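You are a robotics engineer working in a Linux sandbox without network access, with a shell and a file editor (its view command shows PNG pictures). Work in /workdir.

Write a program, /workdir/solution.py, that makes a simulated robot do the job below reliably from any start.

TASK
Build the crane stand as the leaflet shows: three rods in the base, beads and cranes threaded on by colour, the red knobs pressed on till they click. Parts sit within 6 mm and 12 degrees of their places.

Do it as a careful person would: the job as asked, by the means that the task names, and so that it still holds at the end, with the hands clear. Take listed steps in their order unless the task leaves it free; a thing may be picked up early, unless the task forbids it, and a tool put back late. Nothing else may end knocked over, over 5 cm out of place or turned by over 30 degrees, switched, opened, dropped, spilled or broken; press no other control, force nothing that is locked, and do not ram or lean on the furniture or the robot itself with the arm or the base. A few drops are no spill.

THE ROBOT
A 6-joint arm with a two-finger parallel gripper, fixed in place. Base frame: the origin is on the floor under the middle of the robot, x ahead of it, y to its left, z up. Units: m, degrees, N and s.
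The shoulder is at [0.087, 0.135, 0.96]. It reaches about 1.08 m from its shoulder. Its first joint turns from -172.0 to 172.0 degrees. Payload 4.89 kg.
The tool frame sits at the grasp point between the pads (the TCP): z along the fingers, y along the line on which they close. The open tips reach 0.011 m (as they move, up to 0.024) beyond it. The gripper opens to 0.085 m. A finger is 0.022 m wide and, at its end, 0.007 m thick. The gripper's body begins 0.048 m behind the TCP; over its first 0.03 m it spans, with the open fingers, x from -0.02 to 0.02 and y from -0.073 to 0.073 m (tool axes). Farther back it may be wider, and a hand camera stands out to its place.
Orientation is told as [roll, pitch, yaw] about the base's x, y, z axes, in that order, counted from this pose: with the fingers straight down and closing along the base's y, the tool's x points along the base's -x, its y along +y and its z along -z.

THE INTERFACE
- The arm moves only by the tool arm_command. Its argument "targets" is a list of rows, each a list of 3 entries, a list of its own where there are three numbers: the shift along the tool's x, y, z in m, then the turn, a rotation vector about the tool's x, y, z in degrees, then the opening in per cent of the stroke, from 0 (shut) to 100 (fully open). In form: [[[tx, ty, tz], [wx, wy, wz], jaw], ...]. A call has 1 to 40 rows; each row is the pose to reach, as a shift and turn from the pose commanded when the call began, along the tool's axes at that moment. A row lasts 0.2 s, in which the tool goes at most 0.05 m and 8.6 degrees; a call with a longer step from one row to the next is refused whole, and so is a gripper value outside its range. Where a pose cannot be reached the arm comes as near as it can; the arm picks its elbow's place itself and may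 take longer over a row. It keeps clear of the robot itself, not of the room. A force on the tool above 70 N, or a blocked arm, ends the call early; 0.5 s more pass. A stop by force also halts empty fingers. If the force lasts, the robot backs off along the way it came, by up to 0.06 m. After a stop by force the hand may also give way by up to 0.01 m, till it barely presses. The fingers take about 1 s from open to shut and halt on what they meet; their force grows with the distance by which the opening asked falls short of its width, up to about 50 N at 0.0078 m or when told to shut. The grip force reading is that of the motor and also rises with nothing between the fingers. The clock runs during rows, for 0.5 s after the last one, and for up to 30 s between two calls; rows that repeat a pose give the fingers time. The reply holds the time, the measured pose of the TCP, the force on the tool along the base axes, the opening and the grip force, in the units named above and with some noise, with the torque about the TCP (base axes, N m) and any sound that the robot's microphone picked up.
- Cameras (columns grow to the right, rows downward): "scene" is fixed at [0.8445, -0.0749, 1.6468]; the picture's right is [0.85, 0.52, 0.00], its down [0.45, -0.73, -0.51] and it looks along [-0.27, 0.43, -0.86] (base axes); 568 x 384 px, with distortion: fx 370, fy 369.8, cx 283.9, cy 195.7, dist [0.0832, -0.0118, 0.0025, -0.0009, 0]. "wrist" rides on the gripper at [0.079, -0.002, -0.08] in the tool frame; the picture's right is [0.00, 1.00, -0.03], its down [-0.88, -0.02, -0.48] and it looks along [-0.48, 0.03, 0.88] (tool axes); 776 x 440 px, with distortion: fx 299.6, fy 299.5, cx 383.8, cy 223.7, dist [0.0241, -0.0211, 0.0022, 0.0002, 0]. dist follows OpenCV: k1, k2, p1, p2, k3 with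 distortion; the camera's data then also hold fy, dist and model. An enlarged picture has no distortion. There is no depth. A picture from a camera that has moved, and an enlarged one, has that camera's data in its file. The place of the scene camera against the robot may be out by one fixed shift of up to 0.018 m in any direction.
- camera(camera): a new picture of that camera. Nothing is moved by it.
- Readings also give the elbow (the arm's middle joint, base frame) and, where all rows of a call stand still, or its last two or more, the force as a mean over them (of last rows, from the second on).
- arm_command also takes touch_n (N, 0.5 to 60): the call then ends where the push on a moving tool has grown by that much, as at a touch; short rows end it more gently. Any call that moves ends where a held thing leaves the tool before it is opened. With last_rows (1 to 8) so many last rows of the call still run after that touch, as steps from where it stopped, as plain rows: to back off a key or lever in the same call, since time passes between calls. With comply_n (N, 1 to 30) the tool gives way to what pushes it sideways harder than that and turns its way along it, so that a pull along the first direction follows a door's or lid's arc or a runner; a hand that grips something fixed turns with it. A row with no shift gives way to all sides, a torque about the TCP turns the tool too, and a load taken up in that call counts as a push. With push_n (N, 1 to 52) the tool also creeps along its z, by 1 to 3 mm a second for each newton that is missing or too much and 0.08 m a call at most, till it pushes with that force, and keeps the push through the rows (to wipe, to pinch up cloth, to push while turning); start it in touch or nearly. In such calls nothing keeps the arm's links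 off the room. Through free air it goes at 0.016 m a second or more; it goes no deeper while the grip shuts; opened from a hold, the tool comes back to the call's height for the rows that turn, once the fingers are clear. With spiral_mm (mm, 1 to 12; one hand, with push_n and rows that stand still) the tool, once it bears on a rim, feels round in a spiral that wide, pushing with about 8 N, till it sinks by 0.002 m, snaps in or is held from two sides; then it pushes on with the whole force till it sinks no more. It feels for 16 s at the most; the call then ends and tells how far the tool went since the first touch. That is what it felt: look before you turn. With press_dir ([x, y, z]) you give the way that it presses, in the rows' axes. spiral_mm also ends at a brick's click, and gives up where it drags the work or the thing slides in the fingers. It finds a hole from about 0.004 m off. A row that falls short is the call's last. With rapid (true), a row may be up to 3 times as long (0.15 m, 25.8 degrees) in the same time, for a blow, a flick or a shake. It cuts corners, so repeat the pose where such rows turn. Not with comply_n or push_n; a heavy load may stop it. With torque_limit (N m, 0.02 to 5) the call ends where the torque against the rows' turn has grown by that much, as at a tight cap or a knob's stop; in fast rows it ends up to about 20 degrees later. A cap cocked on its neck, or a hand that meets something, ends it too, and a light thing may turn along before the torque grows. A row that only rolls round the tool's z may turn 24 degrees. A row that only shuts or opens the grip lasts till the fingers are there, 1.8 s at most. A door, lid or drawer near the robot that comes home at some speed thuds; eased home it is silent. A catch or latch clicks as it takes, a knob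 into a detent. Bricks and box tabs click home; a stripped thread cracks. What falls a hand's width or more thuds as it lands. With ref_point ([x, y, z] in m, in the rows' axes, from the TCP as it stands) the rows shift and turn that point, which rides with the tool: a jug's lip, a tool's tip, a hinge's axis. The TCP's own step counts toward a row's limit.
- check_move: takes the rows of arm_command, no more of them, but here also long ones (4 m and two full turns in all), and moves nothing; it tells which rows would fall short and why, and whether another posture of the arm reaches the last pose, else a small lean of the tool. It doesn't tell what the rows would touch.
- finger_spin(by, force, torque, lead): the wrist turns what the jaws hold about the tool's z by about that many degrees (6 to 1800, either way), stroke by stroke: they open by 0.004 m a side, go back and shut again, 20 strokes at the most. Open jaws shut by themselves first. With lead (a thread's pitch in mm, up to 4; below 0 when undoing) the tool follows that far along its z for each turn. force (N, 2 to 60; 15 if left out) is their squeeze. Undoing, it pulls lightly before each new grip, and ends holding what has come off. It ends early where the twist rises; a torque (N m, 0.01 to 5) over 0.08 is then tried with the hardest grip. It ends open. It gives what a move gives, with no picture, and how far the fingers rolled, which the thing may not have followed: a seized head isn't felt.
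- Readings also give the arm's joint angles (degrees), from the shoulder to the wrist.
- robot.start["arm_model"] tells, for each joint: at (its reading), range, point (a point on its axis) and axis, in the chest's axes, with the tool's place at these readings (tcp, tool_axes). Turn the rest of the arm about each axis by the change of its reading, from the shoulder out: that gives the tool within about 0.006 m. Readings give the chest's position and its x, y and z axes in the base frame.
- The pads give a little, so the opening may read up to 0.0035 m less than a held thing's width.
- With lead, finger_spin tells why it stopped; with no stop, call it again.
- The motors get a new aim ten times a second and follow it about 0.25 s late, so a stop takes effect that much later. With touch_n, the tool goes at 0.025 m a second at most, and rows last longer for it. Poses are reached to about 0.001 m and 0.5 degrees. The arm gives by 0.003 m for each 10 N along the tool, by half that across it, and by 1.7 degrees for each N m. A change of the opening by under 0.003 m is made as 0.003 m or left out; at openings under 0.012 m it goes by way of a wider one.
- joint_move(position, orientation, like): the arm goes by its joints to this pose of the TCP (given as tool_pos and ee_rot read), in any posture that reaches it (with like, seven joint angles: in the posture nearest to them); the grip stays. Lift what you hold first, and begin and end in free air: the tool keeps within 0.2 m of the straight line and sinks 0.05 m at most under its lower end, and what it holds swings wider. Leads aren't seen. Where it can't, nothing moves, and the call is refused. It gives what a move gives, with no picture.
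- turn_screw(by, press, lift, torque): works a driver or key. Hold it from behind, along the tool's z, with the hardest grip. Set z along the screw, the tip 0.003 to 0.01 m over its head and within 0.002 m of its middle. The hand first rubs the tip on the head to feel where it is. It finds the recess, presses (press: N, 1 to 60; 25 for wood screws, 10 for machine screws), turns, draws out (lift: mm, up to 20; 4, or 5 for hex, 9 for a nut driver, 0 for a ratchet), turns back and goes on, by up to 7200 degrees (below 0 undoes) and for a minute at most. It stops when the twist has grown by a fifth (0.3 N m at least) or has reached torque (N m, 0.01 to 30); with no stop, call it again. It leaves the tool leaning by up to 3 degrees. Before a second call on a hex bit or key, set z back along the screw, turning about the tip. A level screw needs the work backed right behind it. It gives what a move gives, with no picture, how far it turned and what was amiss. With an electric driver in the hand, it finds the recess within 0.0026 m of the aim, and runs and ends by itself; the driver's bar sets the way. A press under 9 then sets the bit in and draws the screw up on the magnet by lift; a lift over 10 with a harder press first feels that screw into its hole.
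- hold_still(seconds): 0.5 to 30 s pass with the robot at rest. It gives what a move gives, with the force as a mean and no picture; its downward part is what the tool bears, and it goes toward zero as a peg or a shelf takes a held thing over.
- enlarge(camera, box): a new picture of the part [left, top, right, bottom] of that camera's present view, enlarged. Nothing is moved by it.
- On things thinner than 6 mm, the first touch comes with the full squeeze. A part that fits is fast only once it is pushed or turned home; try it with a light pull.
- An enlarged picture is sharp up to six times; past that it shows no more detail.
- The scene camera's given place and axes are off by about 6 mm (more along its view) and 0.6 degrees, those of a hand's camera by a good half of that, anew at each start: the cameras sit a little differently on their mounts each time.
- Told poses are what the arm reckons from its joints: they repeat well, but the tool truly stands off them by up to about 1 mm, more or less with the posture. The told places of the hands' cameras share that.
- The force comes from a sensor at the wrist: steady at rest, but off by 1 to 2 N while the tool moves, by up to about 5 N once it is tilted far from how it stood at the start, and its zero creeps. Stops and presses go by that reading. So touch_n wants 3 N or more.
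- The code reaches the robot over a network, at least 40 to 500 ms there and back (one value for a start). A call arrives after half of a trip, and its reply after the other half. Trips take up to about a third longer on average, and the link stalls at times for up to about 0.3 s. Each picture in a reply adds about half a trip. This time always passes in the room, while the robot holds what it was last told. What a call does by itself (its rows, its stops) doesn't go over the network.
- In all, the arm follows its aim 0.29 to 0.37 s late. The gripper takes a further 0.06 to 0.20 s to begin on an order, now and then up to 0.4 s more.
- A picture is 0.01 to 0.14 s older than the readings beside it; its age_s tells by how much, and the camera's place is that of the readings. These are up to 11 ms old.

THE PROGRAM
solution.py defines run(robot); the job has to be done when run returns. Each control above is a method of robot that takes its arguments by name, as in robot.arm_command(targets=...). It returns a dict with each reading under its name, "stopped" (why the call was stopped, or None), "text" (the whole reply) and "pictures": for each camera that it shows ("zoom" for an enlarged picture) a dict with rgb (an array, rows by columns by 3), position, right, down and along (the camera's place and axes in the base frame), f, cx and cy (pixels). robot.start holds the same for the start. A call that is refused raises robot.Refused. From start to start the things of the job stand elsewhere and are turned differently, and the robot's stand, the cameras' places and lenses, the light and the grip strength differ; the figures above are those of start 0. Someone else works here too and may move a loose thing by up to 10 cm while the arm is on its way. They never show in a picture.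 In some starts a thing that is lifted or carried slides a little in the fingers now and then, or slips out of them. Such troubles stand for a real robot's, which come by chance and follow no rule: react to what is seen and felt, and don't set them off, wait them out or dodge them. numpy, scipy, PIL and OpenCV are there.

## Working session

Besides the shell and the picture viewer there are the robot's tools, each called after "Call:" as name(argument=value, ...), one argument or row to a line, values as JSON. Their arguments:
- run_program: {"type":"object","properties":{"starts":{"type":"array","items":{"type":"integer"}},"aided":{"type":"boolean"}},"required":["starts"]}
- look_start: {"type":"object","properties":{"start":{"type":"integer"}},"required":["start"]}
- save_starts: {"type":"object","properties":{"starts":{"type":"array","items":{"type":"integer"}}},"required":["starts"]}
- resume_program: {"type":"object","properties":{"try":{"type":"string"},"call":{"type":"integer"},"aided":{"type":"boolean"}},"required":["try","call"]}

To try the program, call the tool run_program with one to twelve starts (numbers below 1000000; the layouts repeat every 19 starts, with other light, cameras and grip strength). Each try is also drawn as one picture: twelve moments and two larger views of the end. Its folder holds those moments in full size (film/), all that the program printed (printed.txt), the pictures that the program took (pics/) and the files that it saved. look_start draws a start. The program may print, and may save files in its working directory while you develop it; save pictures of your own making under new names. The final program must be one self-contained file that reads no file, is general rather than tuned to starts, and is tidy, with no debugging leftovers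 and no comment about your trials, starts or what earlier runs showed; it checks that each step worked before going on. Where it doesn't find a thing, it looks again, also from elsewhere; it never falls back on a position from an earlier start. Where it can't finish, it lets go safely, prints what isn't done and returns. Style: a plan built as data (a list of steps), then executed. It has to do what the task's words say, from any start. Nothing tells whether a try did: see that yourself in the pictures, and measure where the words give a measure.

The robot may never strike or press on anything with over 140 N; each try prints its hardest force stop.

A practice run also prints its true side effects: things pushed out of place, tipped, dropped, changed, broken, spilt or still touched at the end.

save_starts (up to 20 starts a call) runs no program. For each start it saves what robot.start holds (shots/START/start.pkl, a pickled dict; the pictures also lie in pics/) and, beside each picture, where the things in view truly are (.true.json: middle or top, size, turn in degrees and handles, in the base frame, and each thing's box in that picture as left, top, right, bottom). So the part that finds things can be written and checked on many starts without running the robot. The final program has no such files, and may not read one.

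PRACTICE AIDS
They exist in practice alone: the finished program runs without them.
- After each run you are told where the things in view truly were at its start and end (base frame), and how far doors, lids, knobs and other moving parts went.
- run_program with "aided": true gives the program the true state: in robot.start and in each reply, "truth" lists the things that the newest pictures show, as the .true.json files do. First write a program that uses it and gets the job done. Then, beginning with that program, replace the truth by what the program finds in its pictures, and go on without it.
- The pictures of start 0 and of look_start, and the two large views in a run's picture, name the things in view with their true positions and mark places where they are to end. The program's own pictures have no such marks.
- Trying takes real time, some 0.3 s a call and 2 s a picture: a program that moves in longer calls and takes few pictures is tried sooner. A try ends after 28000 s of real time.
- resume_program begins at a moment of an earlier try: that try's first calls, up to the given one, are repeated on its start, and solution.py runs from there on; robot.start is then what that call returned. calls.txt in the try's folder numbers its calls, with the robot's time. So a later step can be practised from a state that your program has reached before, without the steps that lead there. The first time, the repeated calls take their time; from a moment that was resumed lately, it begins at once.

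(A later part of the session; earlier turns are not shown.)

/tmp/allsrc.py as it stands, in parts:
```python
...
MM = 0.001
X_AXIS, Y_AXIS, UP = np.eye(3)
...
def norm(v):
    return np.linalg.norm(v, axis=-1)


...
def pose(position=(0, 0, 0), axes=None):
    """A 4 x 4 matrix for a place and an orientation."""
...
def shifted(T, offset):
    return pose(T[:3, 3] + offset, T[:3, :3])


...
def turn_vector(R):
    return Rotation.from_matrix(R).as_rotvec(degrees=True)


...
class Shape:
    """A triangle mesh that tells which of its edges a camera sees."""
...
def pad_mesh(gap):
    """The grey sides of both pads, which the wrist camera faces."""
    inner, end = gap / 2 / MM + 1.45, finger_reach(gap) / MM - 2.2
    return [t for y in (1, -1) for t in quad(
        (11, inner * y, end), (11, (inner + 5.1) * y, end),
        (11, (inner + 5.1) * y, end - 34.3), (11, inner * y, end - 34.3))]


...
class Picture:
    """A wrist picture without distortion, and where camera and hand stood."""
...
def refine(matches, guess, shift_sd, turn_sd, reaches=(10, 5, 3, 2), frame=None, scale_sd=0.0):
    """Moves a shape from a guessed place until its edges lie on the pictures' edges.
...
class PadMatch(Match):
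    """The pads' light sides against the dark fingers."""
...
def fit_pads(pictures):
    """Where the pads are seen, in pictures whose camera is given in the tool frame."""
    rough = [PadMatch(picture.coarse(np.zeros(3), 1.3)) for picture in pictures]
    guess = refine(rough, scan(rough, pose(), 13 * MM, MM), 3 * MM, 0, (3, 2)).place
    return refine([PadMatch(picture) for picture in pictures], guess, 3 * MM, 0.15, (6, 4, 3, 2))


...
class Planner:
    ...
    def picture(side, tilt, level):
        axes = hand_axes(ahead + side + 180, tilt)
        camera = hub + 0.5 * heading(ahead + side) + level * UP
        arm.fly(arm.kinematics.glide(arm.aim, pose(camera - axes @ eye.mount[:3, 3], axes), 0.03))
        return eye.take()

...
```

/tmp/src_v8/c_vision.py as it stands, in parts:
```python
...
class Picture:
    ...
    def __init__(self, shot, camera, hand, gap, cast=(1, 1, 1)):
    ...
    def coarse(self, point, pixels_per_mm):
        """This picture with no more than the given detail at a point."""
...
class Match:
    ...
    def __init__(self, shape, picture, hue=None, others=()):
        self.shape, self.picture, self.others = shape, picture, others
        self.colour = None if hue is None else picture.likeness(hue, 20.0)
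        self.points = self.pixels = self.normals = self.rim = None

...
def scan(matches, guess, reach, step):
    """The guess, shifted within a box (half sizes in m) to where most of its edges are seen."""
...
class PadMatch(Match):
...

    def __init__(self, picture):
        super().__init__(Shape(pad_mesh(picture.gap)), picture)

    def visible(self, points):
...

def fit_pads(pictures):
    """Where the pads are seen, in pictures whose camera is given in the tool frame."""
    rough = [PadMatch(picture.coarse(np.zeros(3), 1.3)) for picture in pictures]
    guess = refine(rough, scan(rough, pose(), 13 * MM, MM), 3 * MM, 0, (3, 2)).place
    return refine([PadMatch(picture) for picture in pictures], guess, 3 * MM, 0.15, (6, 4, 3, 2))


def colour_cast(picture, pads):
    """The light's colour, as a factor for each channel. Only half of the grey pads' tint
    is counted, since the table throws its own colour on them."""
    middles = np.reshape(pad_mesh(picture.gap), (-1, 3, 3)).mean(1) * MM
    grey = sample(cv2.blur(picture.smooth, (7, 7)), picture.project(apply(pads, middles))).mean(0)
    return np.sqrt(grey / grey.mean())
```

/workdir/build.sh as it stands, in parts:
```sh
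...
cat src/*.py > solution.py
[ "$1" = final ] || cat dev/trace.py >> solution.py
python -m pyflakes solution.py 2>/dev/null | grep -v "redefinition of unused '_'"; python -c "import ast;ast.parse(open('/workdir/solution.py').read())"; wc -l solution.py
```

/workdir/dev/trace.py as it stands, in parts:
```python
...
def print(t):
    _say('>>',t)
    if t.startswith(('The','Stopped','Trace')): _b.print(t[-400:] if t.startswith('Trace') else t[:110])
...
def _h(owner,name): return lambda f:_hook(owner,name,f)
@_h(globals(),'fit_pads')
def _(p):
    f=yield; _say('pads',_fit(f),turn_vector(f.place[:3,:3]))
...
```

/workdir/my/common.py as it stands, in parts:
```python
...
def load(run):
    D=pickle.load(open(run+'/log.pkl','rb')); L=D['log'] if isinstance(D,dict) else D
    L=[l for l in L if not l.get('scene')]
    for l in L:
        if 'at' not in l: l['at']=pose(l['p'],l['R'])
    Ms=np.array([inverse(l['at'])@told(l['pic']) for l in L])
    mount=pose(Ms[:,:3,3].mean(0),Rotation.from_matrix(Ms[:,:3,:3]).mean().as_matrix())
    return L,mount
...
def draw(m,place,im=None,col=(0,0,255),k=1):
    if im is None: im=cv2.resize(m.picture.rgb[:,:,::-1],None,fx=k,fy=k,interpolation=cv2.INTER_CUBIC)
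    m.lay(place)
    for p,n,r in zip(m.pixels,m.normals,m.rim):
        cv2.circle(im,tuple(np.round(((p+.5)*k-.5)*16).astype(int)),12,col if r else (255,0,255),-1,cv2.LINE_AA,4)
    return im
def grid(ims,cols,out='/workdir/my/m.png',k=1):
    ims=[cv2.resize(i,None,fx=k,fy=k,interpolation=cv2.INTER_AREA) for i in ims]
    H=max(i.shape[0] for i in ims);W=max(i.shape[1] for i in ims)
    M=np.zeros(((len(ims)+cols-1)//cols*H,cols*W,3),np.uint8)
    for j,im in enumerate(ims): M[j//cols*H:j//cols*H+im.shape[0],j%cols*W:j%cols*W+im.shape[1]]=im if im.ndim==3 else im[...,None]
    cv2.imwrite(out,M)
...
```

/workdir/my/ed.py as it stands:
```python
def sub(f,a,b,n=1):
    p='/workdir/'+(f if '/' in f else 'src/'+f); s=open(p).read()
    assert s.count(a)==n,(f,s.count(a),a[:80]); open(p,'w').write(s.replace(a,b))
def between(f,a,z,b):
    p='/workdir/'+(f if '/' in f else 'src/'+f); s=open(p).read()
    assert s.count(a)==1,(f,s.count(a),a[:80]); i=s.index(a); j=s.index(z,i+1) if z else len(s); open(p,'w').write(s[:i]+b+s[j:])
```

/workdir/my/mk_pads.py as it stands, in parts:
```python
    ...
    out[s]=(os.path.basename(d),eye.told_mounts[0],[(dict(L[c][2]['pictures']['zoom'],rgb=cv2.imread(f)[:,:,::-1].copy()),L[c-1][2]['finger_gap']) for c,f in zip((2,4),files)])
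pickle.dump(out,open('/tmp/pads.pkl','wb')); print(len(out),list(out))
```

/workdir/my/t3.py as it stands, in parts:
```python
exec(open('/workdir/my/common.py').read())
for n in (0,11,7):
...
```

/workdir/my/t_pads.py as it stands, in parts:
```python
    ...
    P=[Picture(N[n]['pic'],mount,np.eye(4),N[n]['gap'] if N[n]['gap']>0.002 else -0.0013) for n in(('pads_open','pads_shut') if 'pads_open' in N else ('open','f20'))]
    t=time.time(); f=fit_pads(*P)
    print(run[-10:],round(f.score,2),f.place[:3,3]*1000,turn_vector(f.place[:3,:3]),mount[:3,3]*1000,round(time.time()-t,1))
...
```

View /workdir/my/m.png

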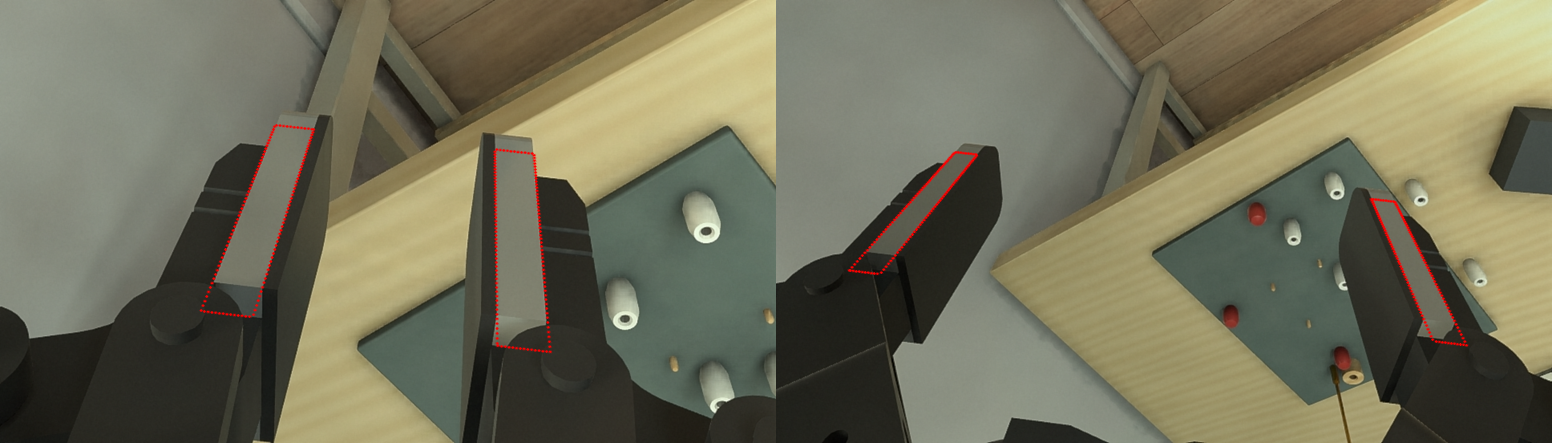

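```bash
cd /workdir/my && export OMP_NUM_THREADS=1 && cat > t_pads3.py <<'E'
from common import *
D=pickle.load(open('/tmp/pads.pkl','rb'))
for s,(run,mount,shots) in D.items():
    P=[Picture(sh,mount,pose(),g) for sh,g in shots]; f=fit_pads(P); M=[PadMatch(p) for p in P]
    fits=[refine(M,shifted(f.place,dz*MM*UP),3*MM,0.15,(6,4,3,2)) for dz in np.arange(-8,8.1,1)]
    b=max(fits,key=lambda g:g.score); o=max((g for g in fits if abs(g.place[2,3]-b.place[2,3])>1.2*MM),key=lambda g:g.score)
    print(s,'%.2f/%.2f best %.2f dz %.1f second -%.3f dz %.1f'%(f.score,f.worst,b.score,(b.place-f.place)[2,3]*1000,b.score-o.score,(o.place-b.place)[2,3]*1000),[round(p.gap*1000,1) for p in P],end=' | ' if list(D).index(s)%2==0 else '\n')
E
python t_pads3.py; sed -n '/^class Shape/,/^def finger_reach/p' ../src/b_shapes.py
```

```text
0 0.90/0.87 best 0.90 dz -0.0 second -0.098 dz -1.4 [20.1, 85.2] | 1 0.70/0.51 best 0.70 dz 0.0 second -0.083 dz -1.7 [19.5, 85.1]
10 0.85/0.82 best 0.86 dz 0.0 second -0.043 dz -1.7 [19.6, 84.7] | 11 0.89/0.89 best 0.90 dz 0.0 second -0.059 dz -1.4 [20.5, 85.1]
15 0.88/0.85 best 0.88 dz -0.0 second -0.106 dz 1.5 [20.4, 85.2] | 17 0.85/0.80 best 0.87 dz 0.0 second -0.132 dz -3.2 [20.4, 85.3]
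18 0.87/0.83 best 0.88 dz 0.0 second -0.072 dz -1.6 [20.4, 85.2] | 23 0.73/0.60 best 0.75 dz 0.0 second -0.061 dz -1.4 [20.0, 85.1]
26 0.91/0.86 best 0.88 dz 0.0 second -0.051 dz -1.8 [19.9, 84.7] | 3 0.89/0.82 best 0.89 dz 0.0 second -0.045 dz -1.5 [20.4, 85.2]
35 0.71/0.64 best 0.78 dz 0.7 second -0.057 dz -1.5 [20.0, 85.3] | 5 0.74/0.59 best 0.73 dz 0.0 second -0.091 dz -1.6 [19.9, 85.0]
8 0.77/0.68 best 0.76 dz -0.4 second -0.064 dz -1.2 [20.0, 85.1] | 1004 0.88/0.87 best 0.88 dz 0.0 second -0.054 dz -1.5 [20.5, 85.1]
1006 0.90/0.86 best 0.89 dz 0.0 second -0.106 dz 2.3 [20.3, 84.7] | 1011 0.76/0.60 best 0.78 dz 0.0 second -0.079 dz -1.4 [19.9, 84.8]
1014 0.92/0.86 best 0.92 dz 0.0 second -0.105 dz -1.4 [20.8, 85.2] | 1015 0.87/0.82 best 0.87 dz -0.0 second -0.003 dz 1.5 [19.8, 85.1]
1017 0.87/0.85 best 0.87 dz -0.0 second -0.032 dz -1.3 [20.9, 85.0] | 1018 0.91/0.89 best 0.91 dz 0.0 second -0.061 dz -1.5 [20.4, 84.7]
1019 0.89/0.87 best 0.89 dz -0.0 second -0.091 dz -1.4 [20.9, 85.1] | 1002 0.84/0.76 best 0.83 dz 0.0 second -0.056 dz -1.7 [19.6, 85.1]
1007 0.82/0.71 best 0.82 dz 0.0 second -0.053 dz -1.6 [20.4, 85.2] | 13 0.89/0.89 best 0.90 dz -0.0 second -0.108 dz -1.3 [20.2, 85.3]
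14 0.90/0.86 best 0.89 dz 0.0 second -0.061 dz -1.5 [20.0, 85.2] | 2 0.90/0.88 best 0.88 dz 0.0 second -0.082 dz -1.6 [20.1, 84.9]
4 0.84/0.82 best 0.84 dz 0.0 second -0.056 dz -1.4 [20.4, 85.2] | 6 0.73/0.55 best 0.74 dz 0.0 second -0.085 dz -1.5 [20.3, 85.3]
7 0.64/0.43 best 0.66 dz 0.0 second -0.037 dz -1.7 [19.5, 85.2] | 12 0.87/0.86 best 0.86 dz 0.0 second -0.073 dz -1.5 [20.5, 85.3]
9 0.86/0.85 best 0.86 dz -0.0 second -0.052 dz -1.6 [20.5, 85.1] | 2000 0.84/0.83 best 0.84 dz -0.0 second -0.040 dz -1.3 [20.7, 84.7]
2001 0.89/0.85 best 0.89 dz 0.0 second -0.071 dz -1.3 [20.5, 85.3] | 2002 0.88/0.85 best 0.88 dz -0.0 second -0.036 dz -1.6 [20.4, 85.2]
2003 0.84/0.76 best 0.83 dz 0.0 second -0.079 dz -1.7 [19.6, 84.8] | 2004 0.87/0.85 best 0.88 dz 0.0 second -0.115 dz -3.0 [20.5, 85.1]
2005 0.68/0.49 best 0.70 dz -0.0 second -0.088 dz -1.7 [19.9, 85.1] | 2006 0.90/0.87 best 0.90 dz 0.0 second -0.073 dz -1.2 [20.0, 84.7]
2007 0.91/0.84 best 0.91 dz 0.0 second -0.173 dz -3.4 [20.4, 85.3] | 2008 0.87/0.86 best 0.86 dz 0.0 second -0.075 dz -1.2 [20.5, 85.1]
2009 0.84/0.83 best 0.84 dz -0.0 second -0.067 dz -1.2 [20.4, 84.8] | 2010 0.90/0.85 best 0.90 dz 0.0 second -0.101 dz -1.3 [20.0, 84.8]
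2011 0.83/0.77 best 0.85 dz 0.0 second -0.043 dz -1.7 [19.9, 84.7] | 2012 0.67/0.46 best 0.67 dz 0.0 second -0.070 dz -1.2 [19.9, 85.1]
2013 0.72/0.72 best 0.85 dz 4.1 second -0.007 dz -1.3 [20.9, 85.1] | 2014 0.86/0.86 best 0.86 dz 0.0 second -0.081 dz -1.4 [20.9, 85.2]
2015 0.93/0.92 best 0.94 dz 0.0 second -0.126 dz -1.5 [20.8, 85.3] | 2016 0.69/0.56 best 0.70 dz 0.0 second -0.068 dz -1.6 [20.3, 85.1]
2017 0.87/0.87 best 0.87 dz -0.0 second -0.068 dz -1.4 [20.8, 85.3] | 2018 0.84/0.79 best 0.85 dz -0.0 second -0.114 dz -3.3 [20.4, 85.2]
2019 0.80/0.69 best 0.83 dz 0.0 second -0.058 dz -1.6 [19.9, 85.2] | 2020 0.85/0.84 best 0.85 dz 0.0 second -0.040 dz -1.6 [20.4, 85.2]
2021 0.87/0.86 best 0.86 dz 0.0 second -0.117 dz -3.3 [20.4, 85.1] | 2022 0.90/0.87 best 0.90 dz 0.0 second -0.051 dz -1.4 [20.0, 84.7]
2023 0.88/0.87 best 0.89 dz 0.0 second -0.062 dz -1.5 [20.4, 84.8] | class Shape:
    """A triangle mesh that tells which of its edges a camera sees."""

    def __init__(self, triangles_mm, scale=1.0):
        corners = np.round(np.asarray(triangles_mm, float), 4)
        area = norm(np.cross(corners[:, 1] - corners[:, 0], corners[:, 2] - corners[:, 0]))
        self.triangles = corners[area > 1e-6] * MM * scale
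        self.vertices, index = np.unique(self.triangles.reshape(-1, 3), axis=0,
                                         return_inverse=True)
        flanks = {}
        for a, b, c in index.reshape(-1, 3).tolist():
            for i, j, k in ((a, b, c), (b, c, a), (c, a, b)):
                flanks.setdefault((min(i, j), max(i, j)), []).append(k)
        self.edges = self.vertices[[[i, j, k[0], k[-1]] for (i, j), k in flanks.items()]]
        a, b, c, d = self.edges.transpose(1, 0, 2)
        self.sharp = angle_between(np.cross(b - a, c - a), np.cross(d - a, b - a)) > 35

    def hides(self, eye, points, slack=0.4 * MM):
        """Which of the points lie behind the mesh as seen from the eye."""
        a, b, c = (self.triangles - eye).transpose(1, 0, 2)
        volume = np.sum(np.cross(a, b) * c, 1)
        rays = unit(points - eye)
        u, v, w = (rays @ (np.cross(p, q).T * np.sign(volume))
                   for p, q in ((a, b), (b, c), (c, a)))
        behind = (u + v + w) * (norm(points - eye) - slack)[:, None] > np.abs(volume)
        return ((u >= 0) & (v >= 0) & (w >= 0) & behind).any(1)

    def outline(self, eye, count):
        """Points on the visible edges, the directions across them (into the
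        shape), and whether each lies on the rim against the background."""
        a, b, c, d = (self.edges - eye).transpose(1, 0, 2)
        across = unit(np.cross(a, b))
        across *= np.where(np.sum(across * c, 1) < 0, -1, 1)[:, None]
        contour = np.sum(across * d, 1) > 0
        length = np.cumsum(norm(unit(a) - unit(b)) * (contour | self.sharp))
        marks = (np.arange(count) + 0.5) / count * length[-1]
        edge = np.searchsorted(length, marks)
        share = (length[edge] - marks) / np.diff(length, prepend=0)[edge]
        points = eye + a[edge] + share[:, None] * (b[edge] - a[edge])
        seen = ~self.hides(eye, points)
        points, across = points[seen], across[edge][seen]
        return points, across, ~self.hides(eye, points - 0.3 * MM * across, slack=-1.0)

    def surface(self, spacing):
        """Points spread over the mesh."""
        clouds = []
        for a, b, c in self.triangles:
            n = int(np.ceil(max(norm(b - a), norm(c - a), norm(c - b)) / spacing))
            u, v = np.mgrid[:n + 1, :n + 1].reshape(2, -1, 1) / n
            clouds.append((a + u * (b - a) + v * (c - a))[(u + v)[:, 0] < 1.001])
        cloud = np.vstack([self.vertices] + clouds)
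        return cloud[np.unique(np.round(cloud / spacing), axis=0, return_index=True)[1]]


def quad(a, b, c, d):
    return [[a, b, c], [a, c, d]]


def lathe(profile, centre=(0, 0, 0), sides=36):
    spokes = heading(np.arange(sides + 1) * 360 / sides)
    rings = [centre + r * spokes + z * UP for r, z in profile]
    return [t for low, high in zip(rings, rings[1:]) for k in range(sides)
            for t in quad(low[k], low[k + 1], high[k + 1], high[k])]


def cuboid(low, high):
    c = list(itertools.product(*zip(low, high)))
    faces = ((0, 1, 3, 2), (4, 5, 7, 6), (0, 1, 5, 4), (2, 3, 7, 6), (0, 2, 6, 4), (1, 3, 7, 5))
    return [t for face in faces for t in quad(*(c[k] for k in face))]


def crane_mesh():
    """Origin at the lower end of the tube, head toward +x."""
    mesh = lathe([(5.35, 13), (5.35, 30), (3.3, 30), (2.4, 29.1), (2.4, 13)], sides=24)
    for y in (1, -1):
        wing_tip = (0, 51.1 * y, 25.7)
        mesh.append([(-14.9, 17 * y, 18.6), (14.9, 17 * y, 18.6), wing_tip])
        mesh += quad((-10.6, 6.8 * y, 10.8), (10.6, 6.8 * y, 10.8),
                     (14.9, 17 * y, 18.6), (-14.9, 17 * y, 18.6))
        mesh += quad((-10.6, 6.8 * y, 10.8), (10.6, 6.8 * y, 10.8),
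                     (6.5, 6.8 * y, 0), (-6.5, 6.8 * y, 0))
        mesh.append([(-10.6, 6.8 * y, 10.8), (10.6, 6.8 * y, 10.8), (0, 0, 14)])
        for x, end in ((1, (30.5, 0, 38.8)), (-1, (-38.3, 0, 44.8))):
            root, flank = (10.6 * x, 6.8 * y, 10.8), (11.5 * x, 4.2 * y, 8.5)
            nape, knee, heel = (10.6 * x, 0, 13), (17.2 * x, 0, 5.1), (6.5 * x, 6.8 * y, 0)
            mesh += [[root, nape, (0, 0, 14)], [root, nape, flank], [root, flank, heel],
                     [heel, flank, knee], [nape, flank, end], [knee, flank, end]]
    return mesh + [[(30.5, 0, 38.8), (40.6, 0, 31.5), (28.5, 0, 34.5)]]


def base_mesh():
    """Origin in the middle of the top face, length along x."""
    length, width, height = BASE_SIZE
    return cuboid((-length / 2, -width / 2, -height), (length / 2, width / 2, 0))


def rod_end_mesh(length):
    """The upper end of a rod, with the origin at its tip."""
    return lathe([(1.8, -length), (1.8, -1.8), (0.9, 0), (0, 0)], sides=16)


def rod_foot_mesh():
    return lathe(PROFILES["rod"][:5] + [(1.8, FOOT_LENGTH + 2)])


def sheet_mesh():
    (left, bottom), (right, top) = SHEET
    return quad((left, bottom, 0), (right, bottom, 0), (right, top, 0), (left, top, 0))


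def hole_mesh():
    return lathe([(5.35, 0), (4, -1.35)])


def finger_reach(gap):
```

```bash
cd /workdir/my && export OMP_NUM_THREADS=1 && python - <<'E'
from ed import *
sub('c_vision.py','''    def __init__(self, picture):
        super().__init__(Shape(pad_mesh(picture.gap)), picture)
''','''    def __init__(self, picture, wider=0.0):
        super().__init__(Shape(pad_mesh(picture.gap + wider)), picture)
''')
between('c_vision.py','def fit_pads(pictures):','def colour_cast','''def fit_pads(narrow, wide):
    """Where the pads are seen, in two pictures whose camera is given in the tool frame.
    Their ends show faintly and the gap reads with noise, so several guesses are compared."""
    rough = [PadMatch(picture.coarse(np.zeros(3), 1.3)) for picture in (narrow, wide)]
    guess = refine(rough, scan(rough, pose(), 13 * MM, MM), 3 * MM, 0, (3, 2)).place
    pairs = [[PadMatch(narrow, wider), PadMatch(wide)] for wider in np.linspace(-0.8, 0.8, 5) * MM]
    fits = [refine(pair, shifted(guess, slide * UP), 3 * MM, 0.15, (6, 4, 3, 2))
            for pair in pairs for slide in np.arange(-7, 8) * MM]
    return max(fits, key=lambda fit: fit.score)


''')
sub('f_arm.py','fit_pads(pictures)','fit_pads(*pictures)')
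sub('dev/trace.py',"""@_h(globals(),'fit_pads')
def _(p):""","""@_h(globals(),'fit_pads')
def _(*p):""")
sub('my/common.py','fit_pads(P)','fit_pads(*P)',2)
E
cat > t_pads3.py <<'E'
from common import *
D=pickle.load(open('/tmp/pads.pkl','rb')); ims=[]
def old(pictures):
    rough = [PadMatch(picture.coarse(np.zeros(3), 1.3)) for picture in pictures]
    guess = refine(rough, scan(rough, pose(), 13 * MM, MM), 3 * MM, 0, (3, 2)).place
    return refine([PadMatch(picture) for picture in pictures], guess, 3 * MM, 0.15, (6, 4, 3, 2))
sc=[]
for s,(run,mount,shots) in D.items():
    P=[Picture(sh,mount,pose(),g) for sh,g in shots]; t=time.time(); f=fit_pads(*P); t=time.time()-t; o=old(P); sc.append((f.score,f.worst))
    d=(f.place-o.place)[:3,3]*1000
    if norm(d)>.25: print(s,'%.2f/%.2f -> %.2f/%.2f'%(o.score,o.worst,f.score,f.worst),d,turn_vector(f.place[:3,:3]@o.place[:3,:3].T),'%.1fs'%t); ims.append(draw(PadMatch(P[0]),f.place)[80:380,150:620])
print(np.min(sc,0),np.mean(sc,0)); grid(ims[:12],4,k=.8)
E
python t_pads3.py
```

```text
35 0.71/0.64 -> 0.87/0.87 [-0.09  0.08  0.75] [-0.04 -0.17  0.12] 1.3s
2013 0.72/0.72 -> 0.85/0.84 [0.   0.02 4.1 ] [-0.    0.01 -0.  ] 1.3s
[0.84 0.78] [0.89 0.86]
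```

View /workdir/my/m.png

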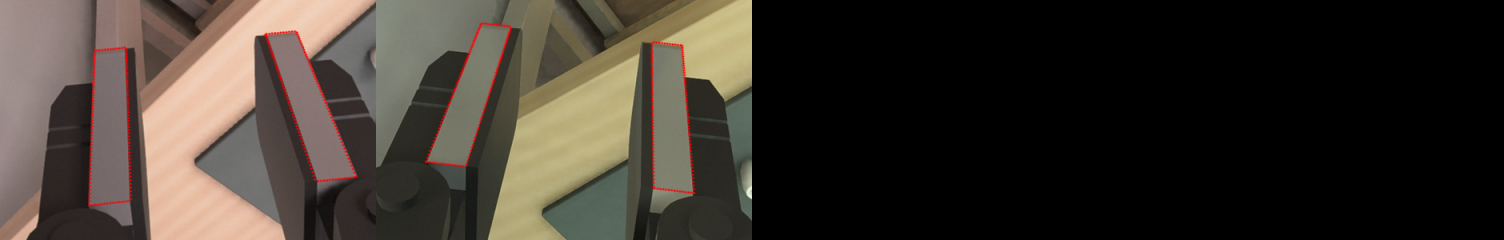

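```bash
cd /workdir/my && export OMP_NUM_THREADS=1 && python - <<'E'
from common import *
from collections import defaultdict
H=defaultdict(list)
for d in sorted(glob.glob('/workdir/runs/0[23][901]_*')):
    if not os.path.exists(d+'/calls.pkl') or d.split('/')[-1][:3] not in('029','030','031'): continue
    st,L=pickle.load(open(d+'/calls.pkl','rb'))
    for n,k,e in L:
        if n=='arm_command' and not e['stopped']:
            o=k['targets'][-1][2]*.85; H[round(o)].append((e['finger_gap']*1000-o,e['grip_force']))
for o in sorted(H):
    a=np.array(H[o])
    if len(a)>20: print(o,len(a),np.percentile(a[:,0],[0,1,10,50,90,99,100]).round(1),np.percentile(a[:,1],[0,1,10,50,90,99,100]).round(1))
E
```

```text
0 1230 [0.  0.  0.  0.  4.  4.1 4.1] [10.7 11.5 17.6 39.6 72.7 87.8 88.9]
8 36 [2.3 2.3 2.3 2.3 2.3 2.3 2.3] [21.2 21.3 21.5 22.2 23.  23.5 23.5]
9 835 [-0.6  1.6  2.1  2.3  2.5  2.6  2.7] [ 0.   2.5 13.8 19.2 28.3 38.9 42. ]
12 216 [-0.3 -0.3 -0.1  0.3  0.5  0.6  0.6] [0.  0.  0.  0.  0.1 0.2 0.8]
13 1028 [0.9 0.9 1.  2.  4.  4.3 4.4] [ 0.8  1.9  4.5 17.2 28.3 35.1 56.6]
14 630 [-1.9 -1.9 -1.7  1.1  4.   4.4  4.5] [ 0.   0.   0.   0.1 18.9 22.1 23.7]
15 77 [-0.8 -0.8 -0.2  0.5  1.9  2.   2. ] [ 0.   0.   0.   0.1 17.9 18.6 18.6]
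16 186 [-0.6 -0.6 -0.5  0.2  2.   2.3  2.3] [ 0.   0.   0.   0.1 17.6 24.2 24.4]
19 381 [-0.4 -0.4 -0.1  0.3  0.4  0.5  0.5] [0.  0.  0.  0.1 0.1 0.4 0.7]
20 103 [-0.5 -0.5 -0.4  0.   0.5  0.9  0.9] [0.  0.  0.  0.1 0.1 0.2 0.2]
21 508 [-1.9 -1.8 -1.6 -1.3 -0.   1.2  1.2] [0.  0.  0.  0.1 0.1 0.2 0.3]
22 25 [-0.1 -0.1 -0.1  0.9  1.4  1.5  1.5] [0.  0.  0.  0.  0.1 0.2 0.2]
23 333 [-0.7 -0.5 -0.4  0.   0.5  0.7  0.7] [0.  0.  0.  0.  0.1 0.3 0.3]
24 207 [-0.5 -0.5 -0.2  0.   0.4  1.   1.1] [0.  0.  0.  0.1 0.1 0.3 0.5]
25 681 [-1.8 -1.8 -1.3  0.3  1.   1.3  1.4] [0.  0.  0.  0.1 0.1 0.2 0.5]
26 291 [-1.7 -1.7 -1.6  0.2  1.1  1.4  1.4] [0.  0.  0.  0.1 0.1 0.2 0.3]
27 254 [-0.7 -0.7 -0.5  0.   0.5  0.8  0.8] [0.  0.  0.  0.1 0.1 0.2 0.3]
28 186 [-0.5 -0.5 -0.2  0.2  0.6  0.7  0.7] [0.  0.  0.  0.1 0.1 0.2 0.4]
85 641 [-0.4 -0.3 -0.3  0.1  0.3  0.3  0.3] [0.  0.  0.  0.1 0.1 0.2 0.3]
```

```bash
cd /workdir/my && export OMP_NUM_THREADS=1 && python - <<'E'
from common import *
for d in sorted(glob.glob('/workdir/runs/029_*')+glob.glob('/workdir/runs/030_*')):
    st,L=pickle.load(open(d+'/calls.pkl','rb')); out=[]; prev=85
    for i,(n,k,e) in enumerate(L):
        if n!='arm_command': continue
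        o=k['targets'][-1][2]*.85
        if 12.3<o<15 and prev>o+4 and prev<40 and e['grip_force']>.5: out.append('%.1f/%d%s'%(e['finger_gap']*1000-o,e['grip_force'],'S'*('left the' in (L[i+1][2].get('stopped') or ''))))
        prev=o
    print(d[-4:],' '.join(out))
E
```

```text
2000 1.0/7 2.1/16 1.0/4 1.0/4 1.0/6 2.1/14 3.6/32 3.6/30 4.4/33
2001 2.0/16 2.6/16 1.4/6 1.4/3 2.6/17 2.0/17 4.2/23 4.2/18 4.2/18
2002 1.1/7 1.8/12 1.8/18 1.8/18 1.8/18 1.8/18 4.0/33 4.0/35 4.0/35
2003 1.4/2 1.0/2 1.4/15 1.8/17 1.8/15 1.0/2 3.8/16 3.8/17 3.8/16
2004 1.9/17 1.0/15 1.0/16 1.0/15 2.3/17 2.3/17 3.9/17 3.9/17 3.9/16
2005 1.5/3 1.9/4 1.9/4 1.9/3 1.2/3 1.5/2 4.0/21 3.6/22 3.6/22
2006 1.6/17 1.6/17 2.0/17 2.0/17 2.0/17 2.0/17 4.0/20 4.0/24 4.0/24
2007 1.4/3 1.4/16 2.0/16 2.4/18 2.0/16 2.4/16 4.4/22 4.1/20 4.1/21
2008 1.0/48S 1.5/16 1.0/8 2.2/15 1.7/14 2.2/12 2.2/16 3.8/33 4.3/25 3.8/27
2009 2.0/20 1.5/17 2.0/17 2.2/17 1.5/17 2.0/17 3.9/19 3.9/19 3.9/20
2010 1.0/18 1.0/17 2.1/17 1.8/17 1.8/17 2.1/16 4.2/17 4.2/17 3.9/18
2011 2.1/20 1.1/2 2.1/19 2.1/20 1.1/42S 1.6/20 0.9/3 3.5/16 4.0/16 4.0/16
2012 2.4/3 2.0/3 1.2/3 2.4/4 2.4/3 2.0/3 4.1/21 4.1/21 4.5/20
2013 1.9/15 1.5/16 1.9/16 1.5/16 1.9/16 1.9/16 3.9/24 3.9/28 3.9/25
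2014 2.0/16 1.5/16 2.0/16 2.0/16 2.0/16 2.0/16 3.9/20 3.9/18 3.9/18
2015 1.1/1 1.3/17 2.1/17 1.8/17 1.3/4 2.1/17 3.9/26 4.1/27 3.9/27
2016 1.7/15 1.7/16 2.0/15 2.0/16 0.9/3 2.0/16 4.1/20 4.1/21 4.1/21
2017 1.6/17 2.1/17 1.6/17 2.1/16 1.4/7 0.9/6 3.7/32 4.2/31 4.2/32
2018 1.0/9 2.2/15 1.7/20 1.0/5 1.7/12 1.7/20 3.9/31 3.9/27 3.9/27
2019 1.4/16 2.1/17 0.9/3 1.4/17 0.9/6 2.1/18 3.8/18 4.0/18 3.8/19
2020 2.0/17 2.4/17 1.2/19 1.2/19 2.4/17 2.0/17 4.0/18 4.0/18 4.0/17
2021 1.2/26 1.2/1 2.3/18 2.0/17 2.0/17 2.0/17S 1.2/17 1.2/2 3.8/17 3.8/15 3.8/15 3.8/17 3.8/16
2022 1.1/5 1.1/7 1.7/20 2.0/14 2.0/19 1.7/19 4.0/29 4.0/29 4.0/28
2023 1.7/15 0.9/6 0.9/8 0.9/56S 2.3/13 0.9/8 0.9/9 2.3/16 3.7/28 3.7/30 3.7/28S
```

```bash
cd /workdir/my && export OMP_NUM_THREADS=1 && python - <<'E'
from common import *
def show(run,a,b):
    st,L=pickle.load(open(f'/workdir/runs/{run}/calls.pkl','rb')); print(run)
    for c in range(a,b):
        n,k,e=L[c-1]
        if n=='arm_command': print('  ',c,len(k['targets']),'open %.1f gap %.1f grip %.1f'%(k['targets'][-1][2]*.85,e['finger_gap']*1000,e['grip_force']),e['force'],e['tool_pos'][2],e['clock'],(e['stopped'] or '')[:45])
show('029_start2008',94,100); show('029_start2011',234,239); show('030_start2023',154,168);show('030_start2021',231,240);show('030_start2021',252,256)
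# grip force over the carry, for weak first grips
for d in sorted(glob.glob('/workdir/runs/030_*'))[:5]:
    st,L=pickle.load(open(d+'/calls.pkl','rb'))
    print(d[-4:],' '.join('%.1f/%d'%(e['finger_gap']*1000-k['targets'][-1][2]*.85,e['grip_force']) for n,k,e in L if n=='arm_command' and 12.3<k['targets'][-1][2]*.85<13.6 and e['grip_force']>.5)[:230])
for d in sorted(glob.glob('/workdir/runs/030_*')):
    st,L=pickle.load(open(d+'/calls.pkl','rb')); out=[]; prev=85
    for i,(n,k,e) in enumerate(L):
        if n!='arm_command': continue
        o=k['targets'][-1][2]*.85
        if 8<o<9.6 and prev>o+3: out.append('%.1f/%d'%(e['finger_gap']*1000-o,e['grip_force']))
        prev=o
    print('crane',d[-4:],' '.join(out))
E
```

```text
029_start2008
   94 11 open 25.0 gap 24.8 grip 0.1 [-0.3, -0.5, 0.1] 0.778 197.2 
   95 2 open 13.0 gap 14.0 grip 48.5 [-0.6, 0.4, -0.1] 0.7778 198.6 
   96 9 open 13.0 gap 14.0 grip 5.0 [-0.6, -0.4, -0.6] 0.7896 199.7 stopped in row 3: the held thing left the too
   97 2 open 85.0 gap 85.1 grip 0.0 [-0.6, -0.5, -0.6] 0.7895 201.9 
   98 10 open 85.0 gap 85.1 grip 0.0 [-0.2, -0.5, -1.0] 1.0323 204.7 
029_start2011
   234 11 open 24.8 gap 25.9 grip 0.1 [0.5, 0.0, 0.5] 0.7704 541.9 
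   235 2 open 12.8 gap 13.9 grip 42.4 [0.1, 0.1, 0.7] 0.7705 543.6 
   236 9 open 12.8 gap 13.7 grip 2.9 [0.2, 0.3, 0.0] 0.7735 544.6 stopped in row 1: the held thing left the too
   237 2 open 85.0 gap 85.2 grip 0.0 [0.1, 0.0, 0.1] 0.7735 547.1 
   238 11 open 85.0 gap 85.2 grip 0.0 [0.6, -0.1, 0.1] 1.0317 550.4 
030_start2023
   155 3 open 25.4 gap 26.0 grip 0.0 [0.8, 0.0, 1.1] 0.802 308.5 
   156 11 open 25.4 gap 26.0 grip 0.0 [0.6, -0.2, 1.0] 0.7671 311.4 
   157 2 open 13.4 gap 14.3 grip 8.0 [0.8, -0.4, 1.1] 0.7672 313.4 stopped in row 2: the held thing left the too
   158 2 open 25.4 gap 25.2 grip 0.4 [0.5, -0.2, 1.2] 0.7672 315.5 
   159 6 open 25.4 gap 25.2 grip 0.2 [0.5, 1.0, -0.2] 0.8148 317.4 
   161 4 open 25.4 gap 25.2 grip 0.1 [0.5, 0.1, 1.2] 0.8148 319.0 
   163 3 open 25.4 gap 25.2 grip 0.2 [0.4, -0.4, 1.0] 0.8023 321.0 
   164 11 open 25.4 gap 25.2 grip 0.1 [0.6, -1.3, 1.4] 0.7678 323.9 
   165 2 open 13.4 gap 14.3 grip 56.6 [0.4, -1.0, 1.8] 0.7677 325.2 
   166 9 open 13.4 gap 14.3 grip 18.4 [0.3, 0.3, 0.0] 0.7778 326.2 stopped in row 3: the held thing left the too
   167 2 open 85.0 gap 85.1 grip 0.0 [0.5, 0.2, 0.0] 0.7775 328.3 
030_start2021
   232 4 open 25.3 gap 26.3 grip 0.0 [0.0, 0.4, 0.2] 0.8215 555.3 
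   234 3 open 25.3 gap 26.3 grip 0.0 [0.6, 0.3, 0.6] 0.8069 558.6 
   235 11 open 25.3 gap 26.3 grip 0.0 [-0.1, 0.3, 0.7] 0.772 561.9 
   236 2 open 13.2 gap 15.2 grip 17.5 [-0.2, 0.2, 0.5] 0.7722 563.9 
   237 9 open 13.2 gap 15.2 grip 16.9 [0.2, 0.6, 0.0] 0.8258 566.8 
   238 24 open 13.2 gap 13.3 grip 0.1 [-0.5, 0.5, 0.0] 0.9319 571.6 stopped in row 20: the held thing left the to
   239 2 open 85.0 gap 85.1 grip 0.2 [-0.4, 0.1, -0.1] 0.9319 574.1 
030_start2021
   252 11 open 25.3 gap 25.5 grip 0.0 [0.2, -0.2, 1.0] 0.771 608.1 
   253 2 open 13.2 gap 15.2 grip 17.1 [0.3, 0.0, 1.1] 0.7711 610.2 
   254 9 open 13.2 gap 13.3 grip 0.1 [0.1, -0.3, 0.3] 0.8171 612.7 stopped in row 8: the held thing left the too
   255 2 open 85.0 gap 85.1 grip 0.0 [0.3, 0.1, 0.2] 0.8172 615.1 
2012 2.4/3 2.4/5 2.4/5 2.4/5 2.4/5 2.4/6 2.0/3 2.0/3 2.0/3 2.0/3 2.0/3 2.0/4 1.2/3 1.2/2 1.2/2 1.2/2 1.2/2 1.2/2 2.4/4 2.4/4 2.4/5 2.4/4 2.4/4 2.4/4 2.4/3 2.4/4 2.4/4 2.4/4 2.4/4 2.4/4 2.0/3 2.0/3 2.0/3 2.0/3 2.0/3 2.0/3 4.1/21 4.1/21 
2013 1.9/15 1.9/16 1.9/16 1.9/15 1.9/15 1.9/16 1.5/16 1.5/16 1.5/16 1.5/16 1.5/16 1.5/16 1.9/16 1.9/16 1.9/16 1.9/15 1.9/16 1.9/15 1.5/16 1.5/15 1.5/16 1.5/16 1.5/15 1.5/16 1.9/16 1.9/16 1.9/16 1.9/16 1.9/15 1.9/16 1.9/16 1.9/16 1.9/16
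2014 2.0/16 2.0/16 2.0/16 2.0/16 2.0/17 2.0/16 1.5/16 1.5/16 1.5/16 1.5/16 1.5/16 1.5/16 2.0/16 2.0/16 2.0/16 2.0/16 2.0/16 2.0/16 2.0/16 2.0/16 2.0/16 2.0/16 2.0/16 2.0/16 2.0/16 2.0/16 2.0/16 2.0/17 2.0/16 2.0/16 2.0/16 2.0/16 2.0/16
2015 1.1/1 1.1/2 1.1/2 1.1/2 1.1/2 1.1/2 1.3/17 1.3/17 1.3/17 1.3/17 1.3/16 1.3/16 2.1/17 2.1/17 2.1/17 2.1/17 2.1/17 2.1/17 1.8/17 1.8/17 1.8/17 1.8/17 1.8/17 1.8/17 1.3/4 1.3/3 1.3/4 1.3/3 1.3/3 1.3/4 2.1/17 2.1/17 2.1/18 2.1/17 2.1/
2016 1.7/15 1.7/16 1.7/16 1.7/16 1.7/16 1.7/16 1.7/16 1.7/16 1.7/15 1.7/15 1.7/16 1.7/15 2.0/15 2.0/16 2.0/15 2.0/16 2.0/16 2.0/15 2.0/16 2.0/15 2.0/16 2.0/15 2.0/16 2.0/16 0.9/3 0.9/3 0.9/3 0.9/2 0.9/3 0.9/3 2.0/16 2.0/16 2.0/16 2.0/1
crane 2012 2.5/3 2.5/6 2.5/4 2.5/5 2.5/6 2.5/3
crane 2013 2.3/23 2.3/27 2.7/25 2.3/28 2.3/27 2.3/27
crane 2014 2.4/26 2.4/27 2.4/28 2.4/27 2.4/27 2.4/27
crane 2015 2.5/22 2.5/22 2.2/22 2.2/23 2.2/22 2.2/21
crane 2016 2.4/28 2.4/29 2.4/28 2.4/28 2.4/28 2.4/28
crane 2017 2.4/31 2.4/17 2.4/15 2.4/18 2.4/29 2.4/30
crane 2018 2.2/17 2.2/37 2.2/19 2.2/15 2.2/36 2.2/17
crane 2019 2.3/22 2.3/22 2.3/21 2.3/20 2.3/22 2.3/21
crane 2020 2.5/19 2.5/19 2.5/19 2.5/19 2.5/19 2.5/19
crane 2021 2.2/18 2.2/17 2.2/17 2.2/17 2.2/17 2.2/17
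crane 2022 2.1/36 2.1/18 2.1/14 2.1/35 2.1/18 2.1/13
crane 2023 -0.6/0 2.3/39 2.3/16 2.3/41 2.3/38 2.3/15 2.3/40
```

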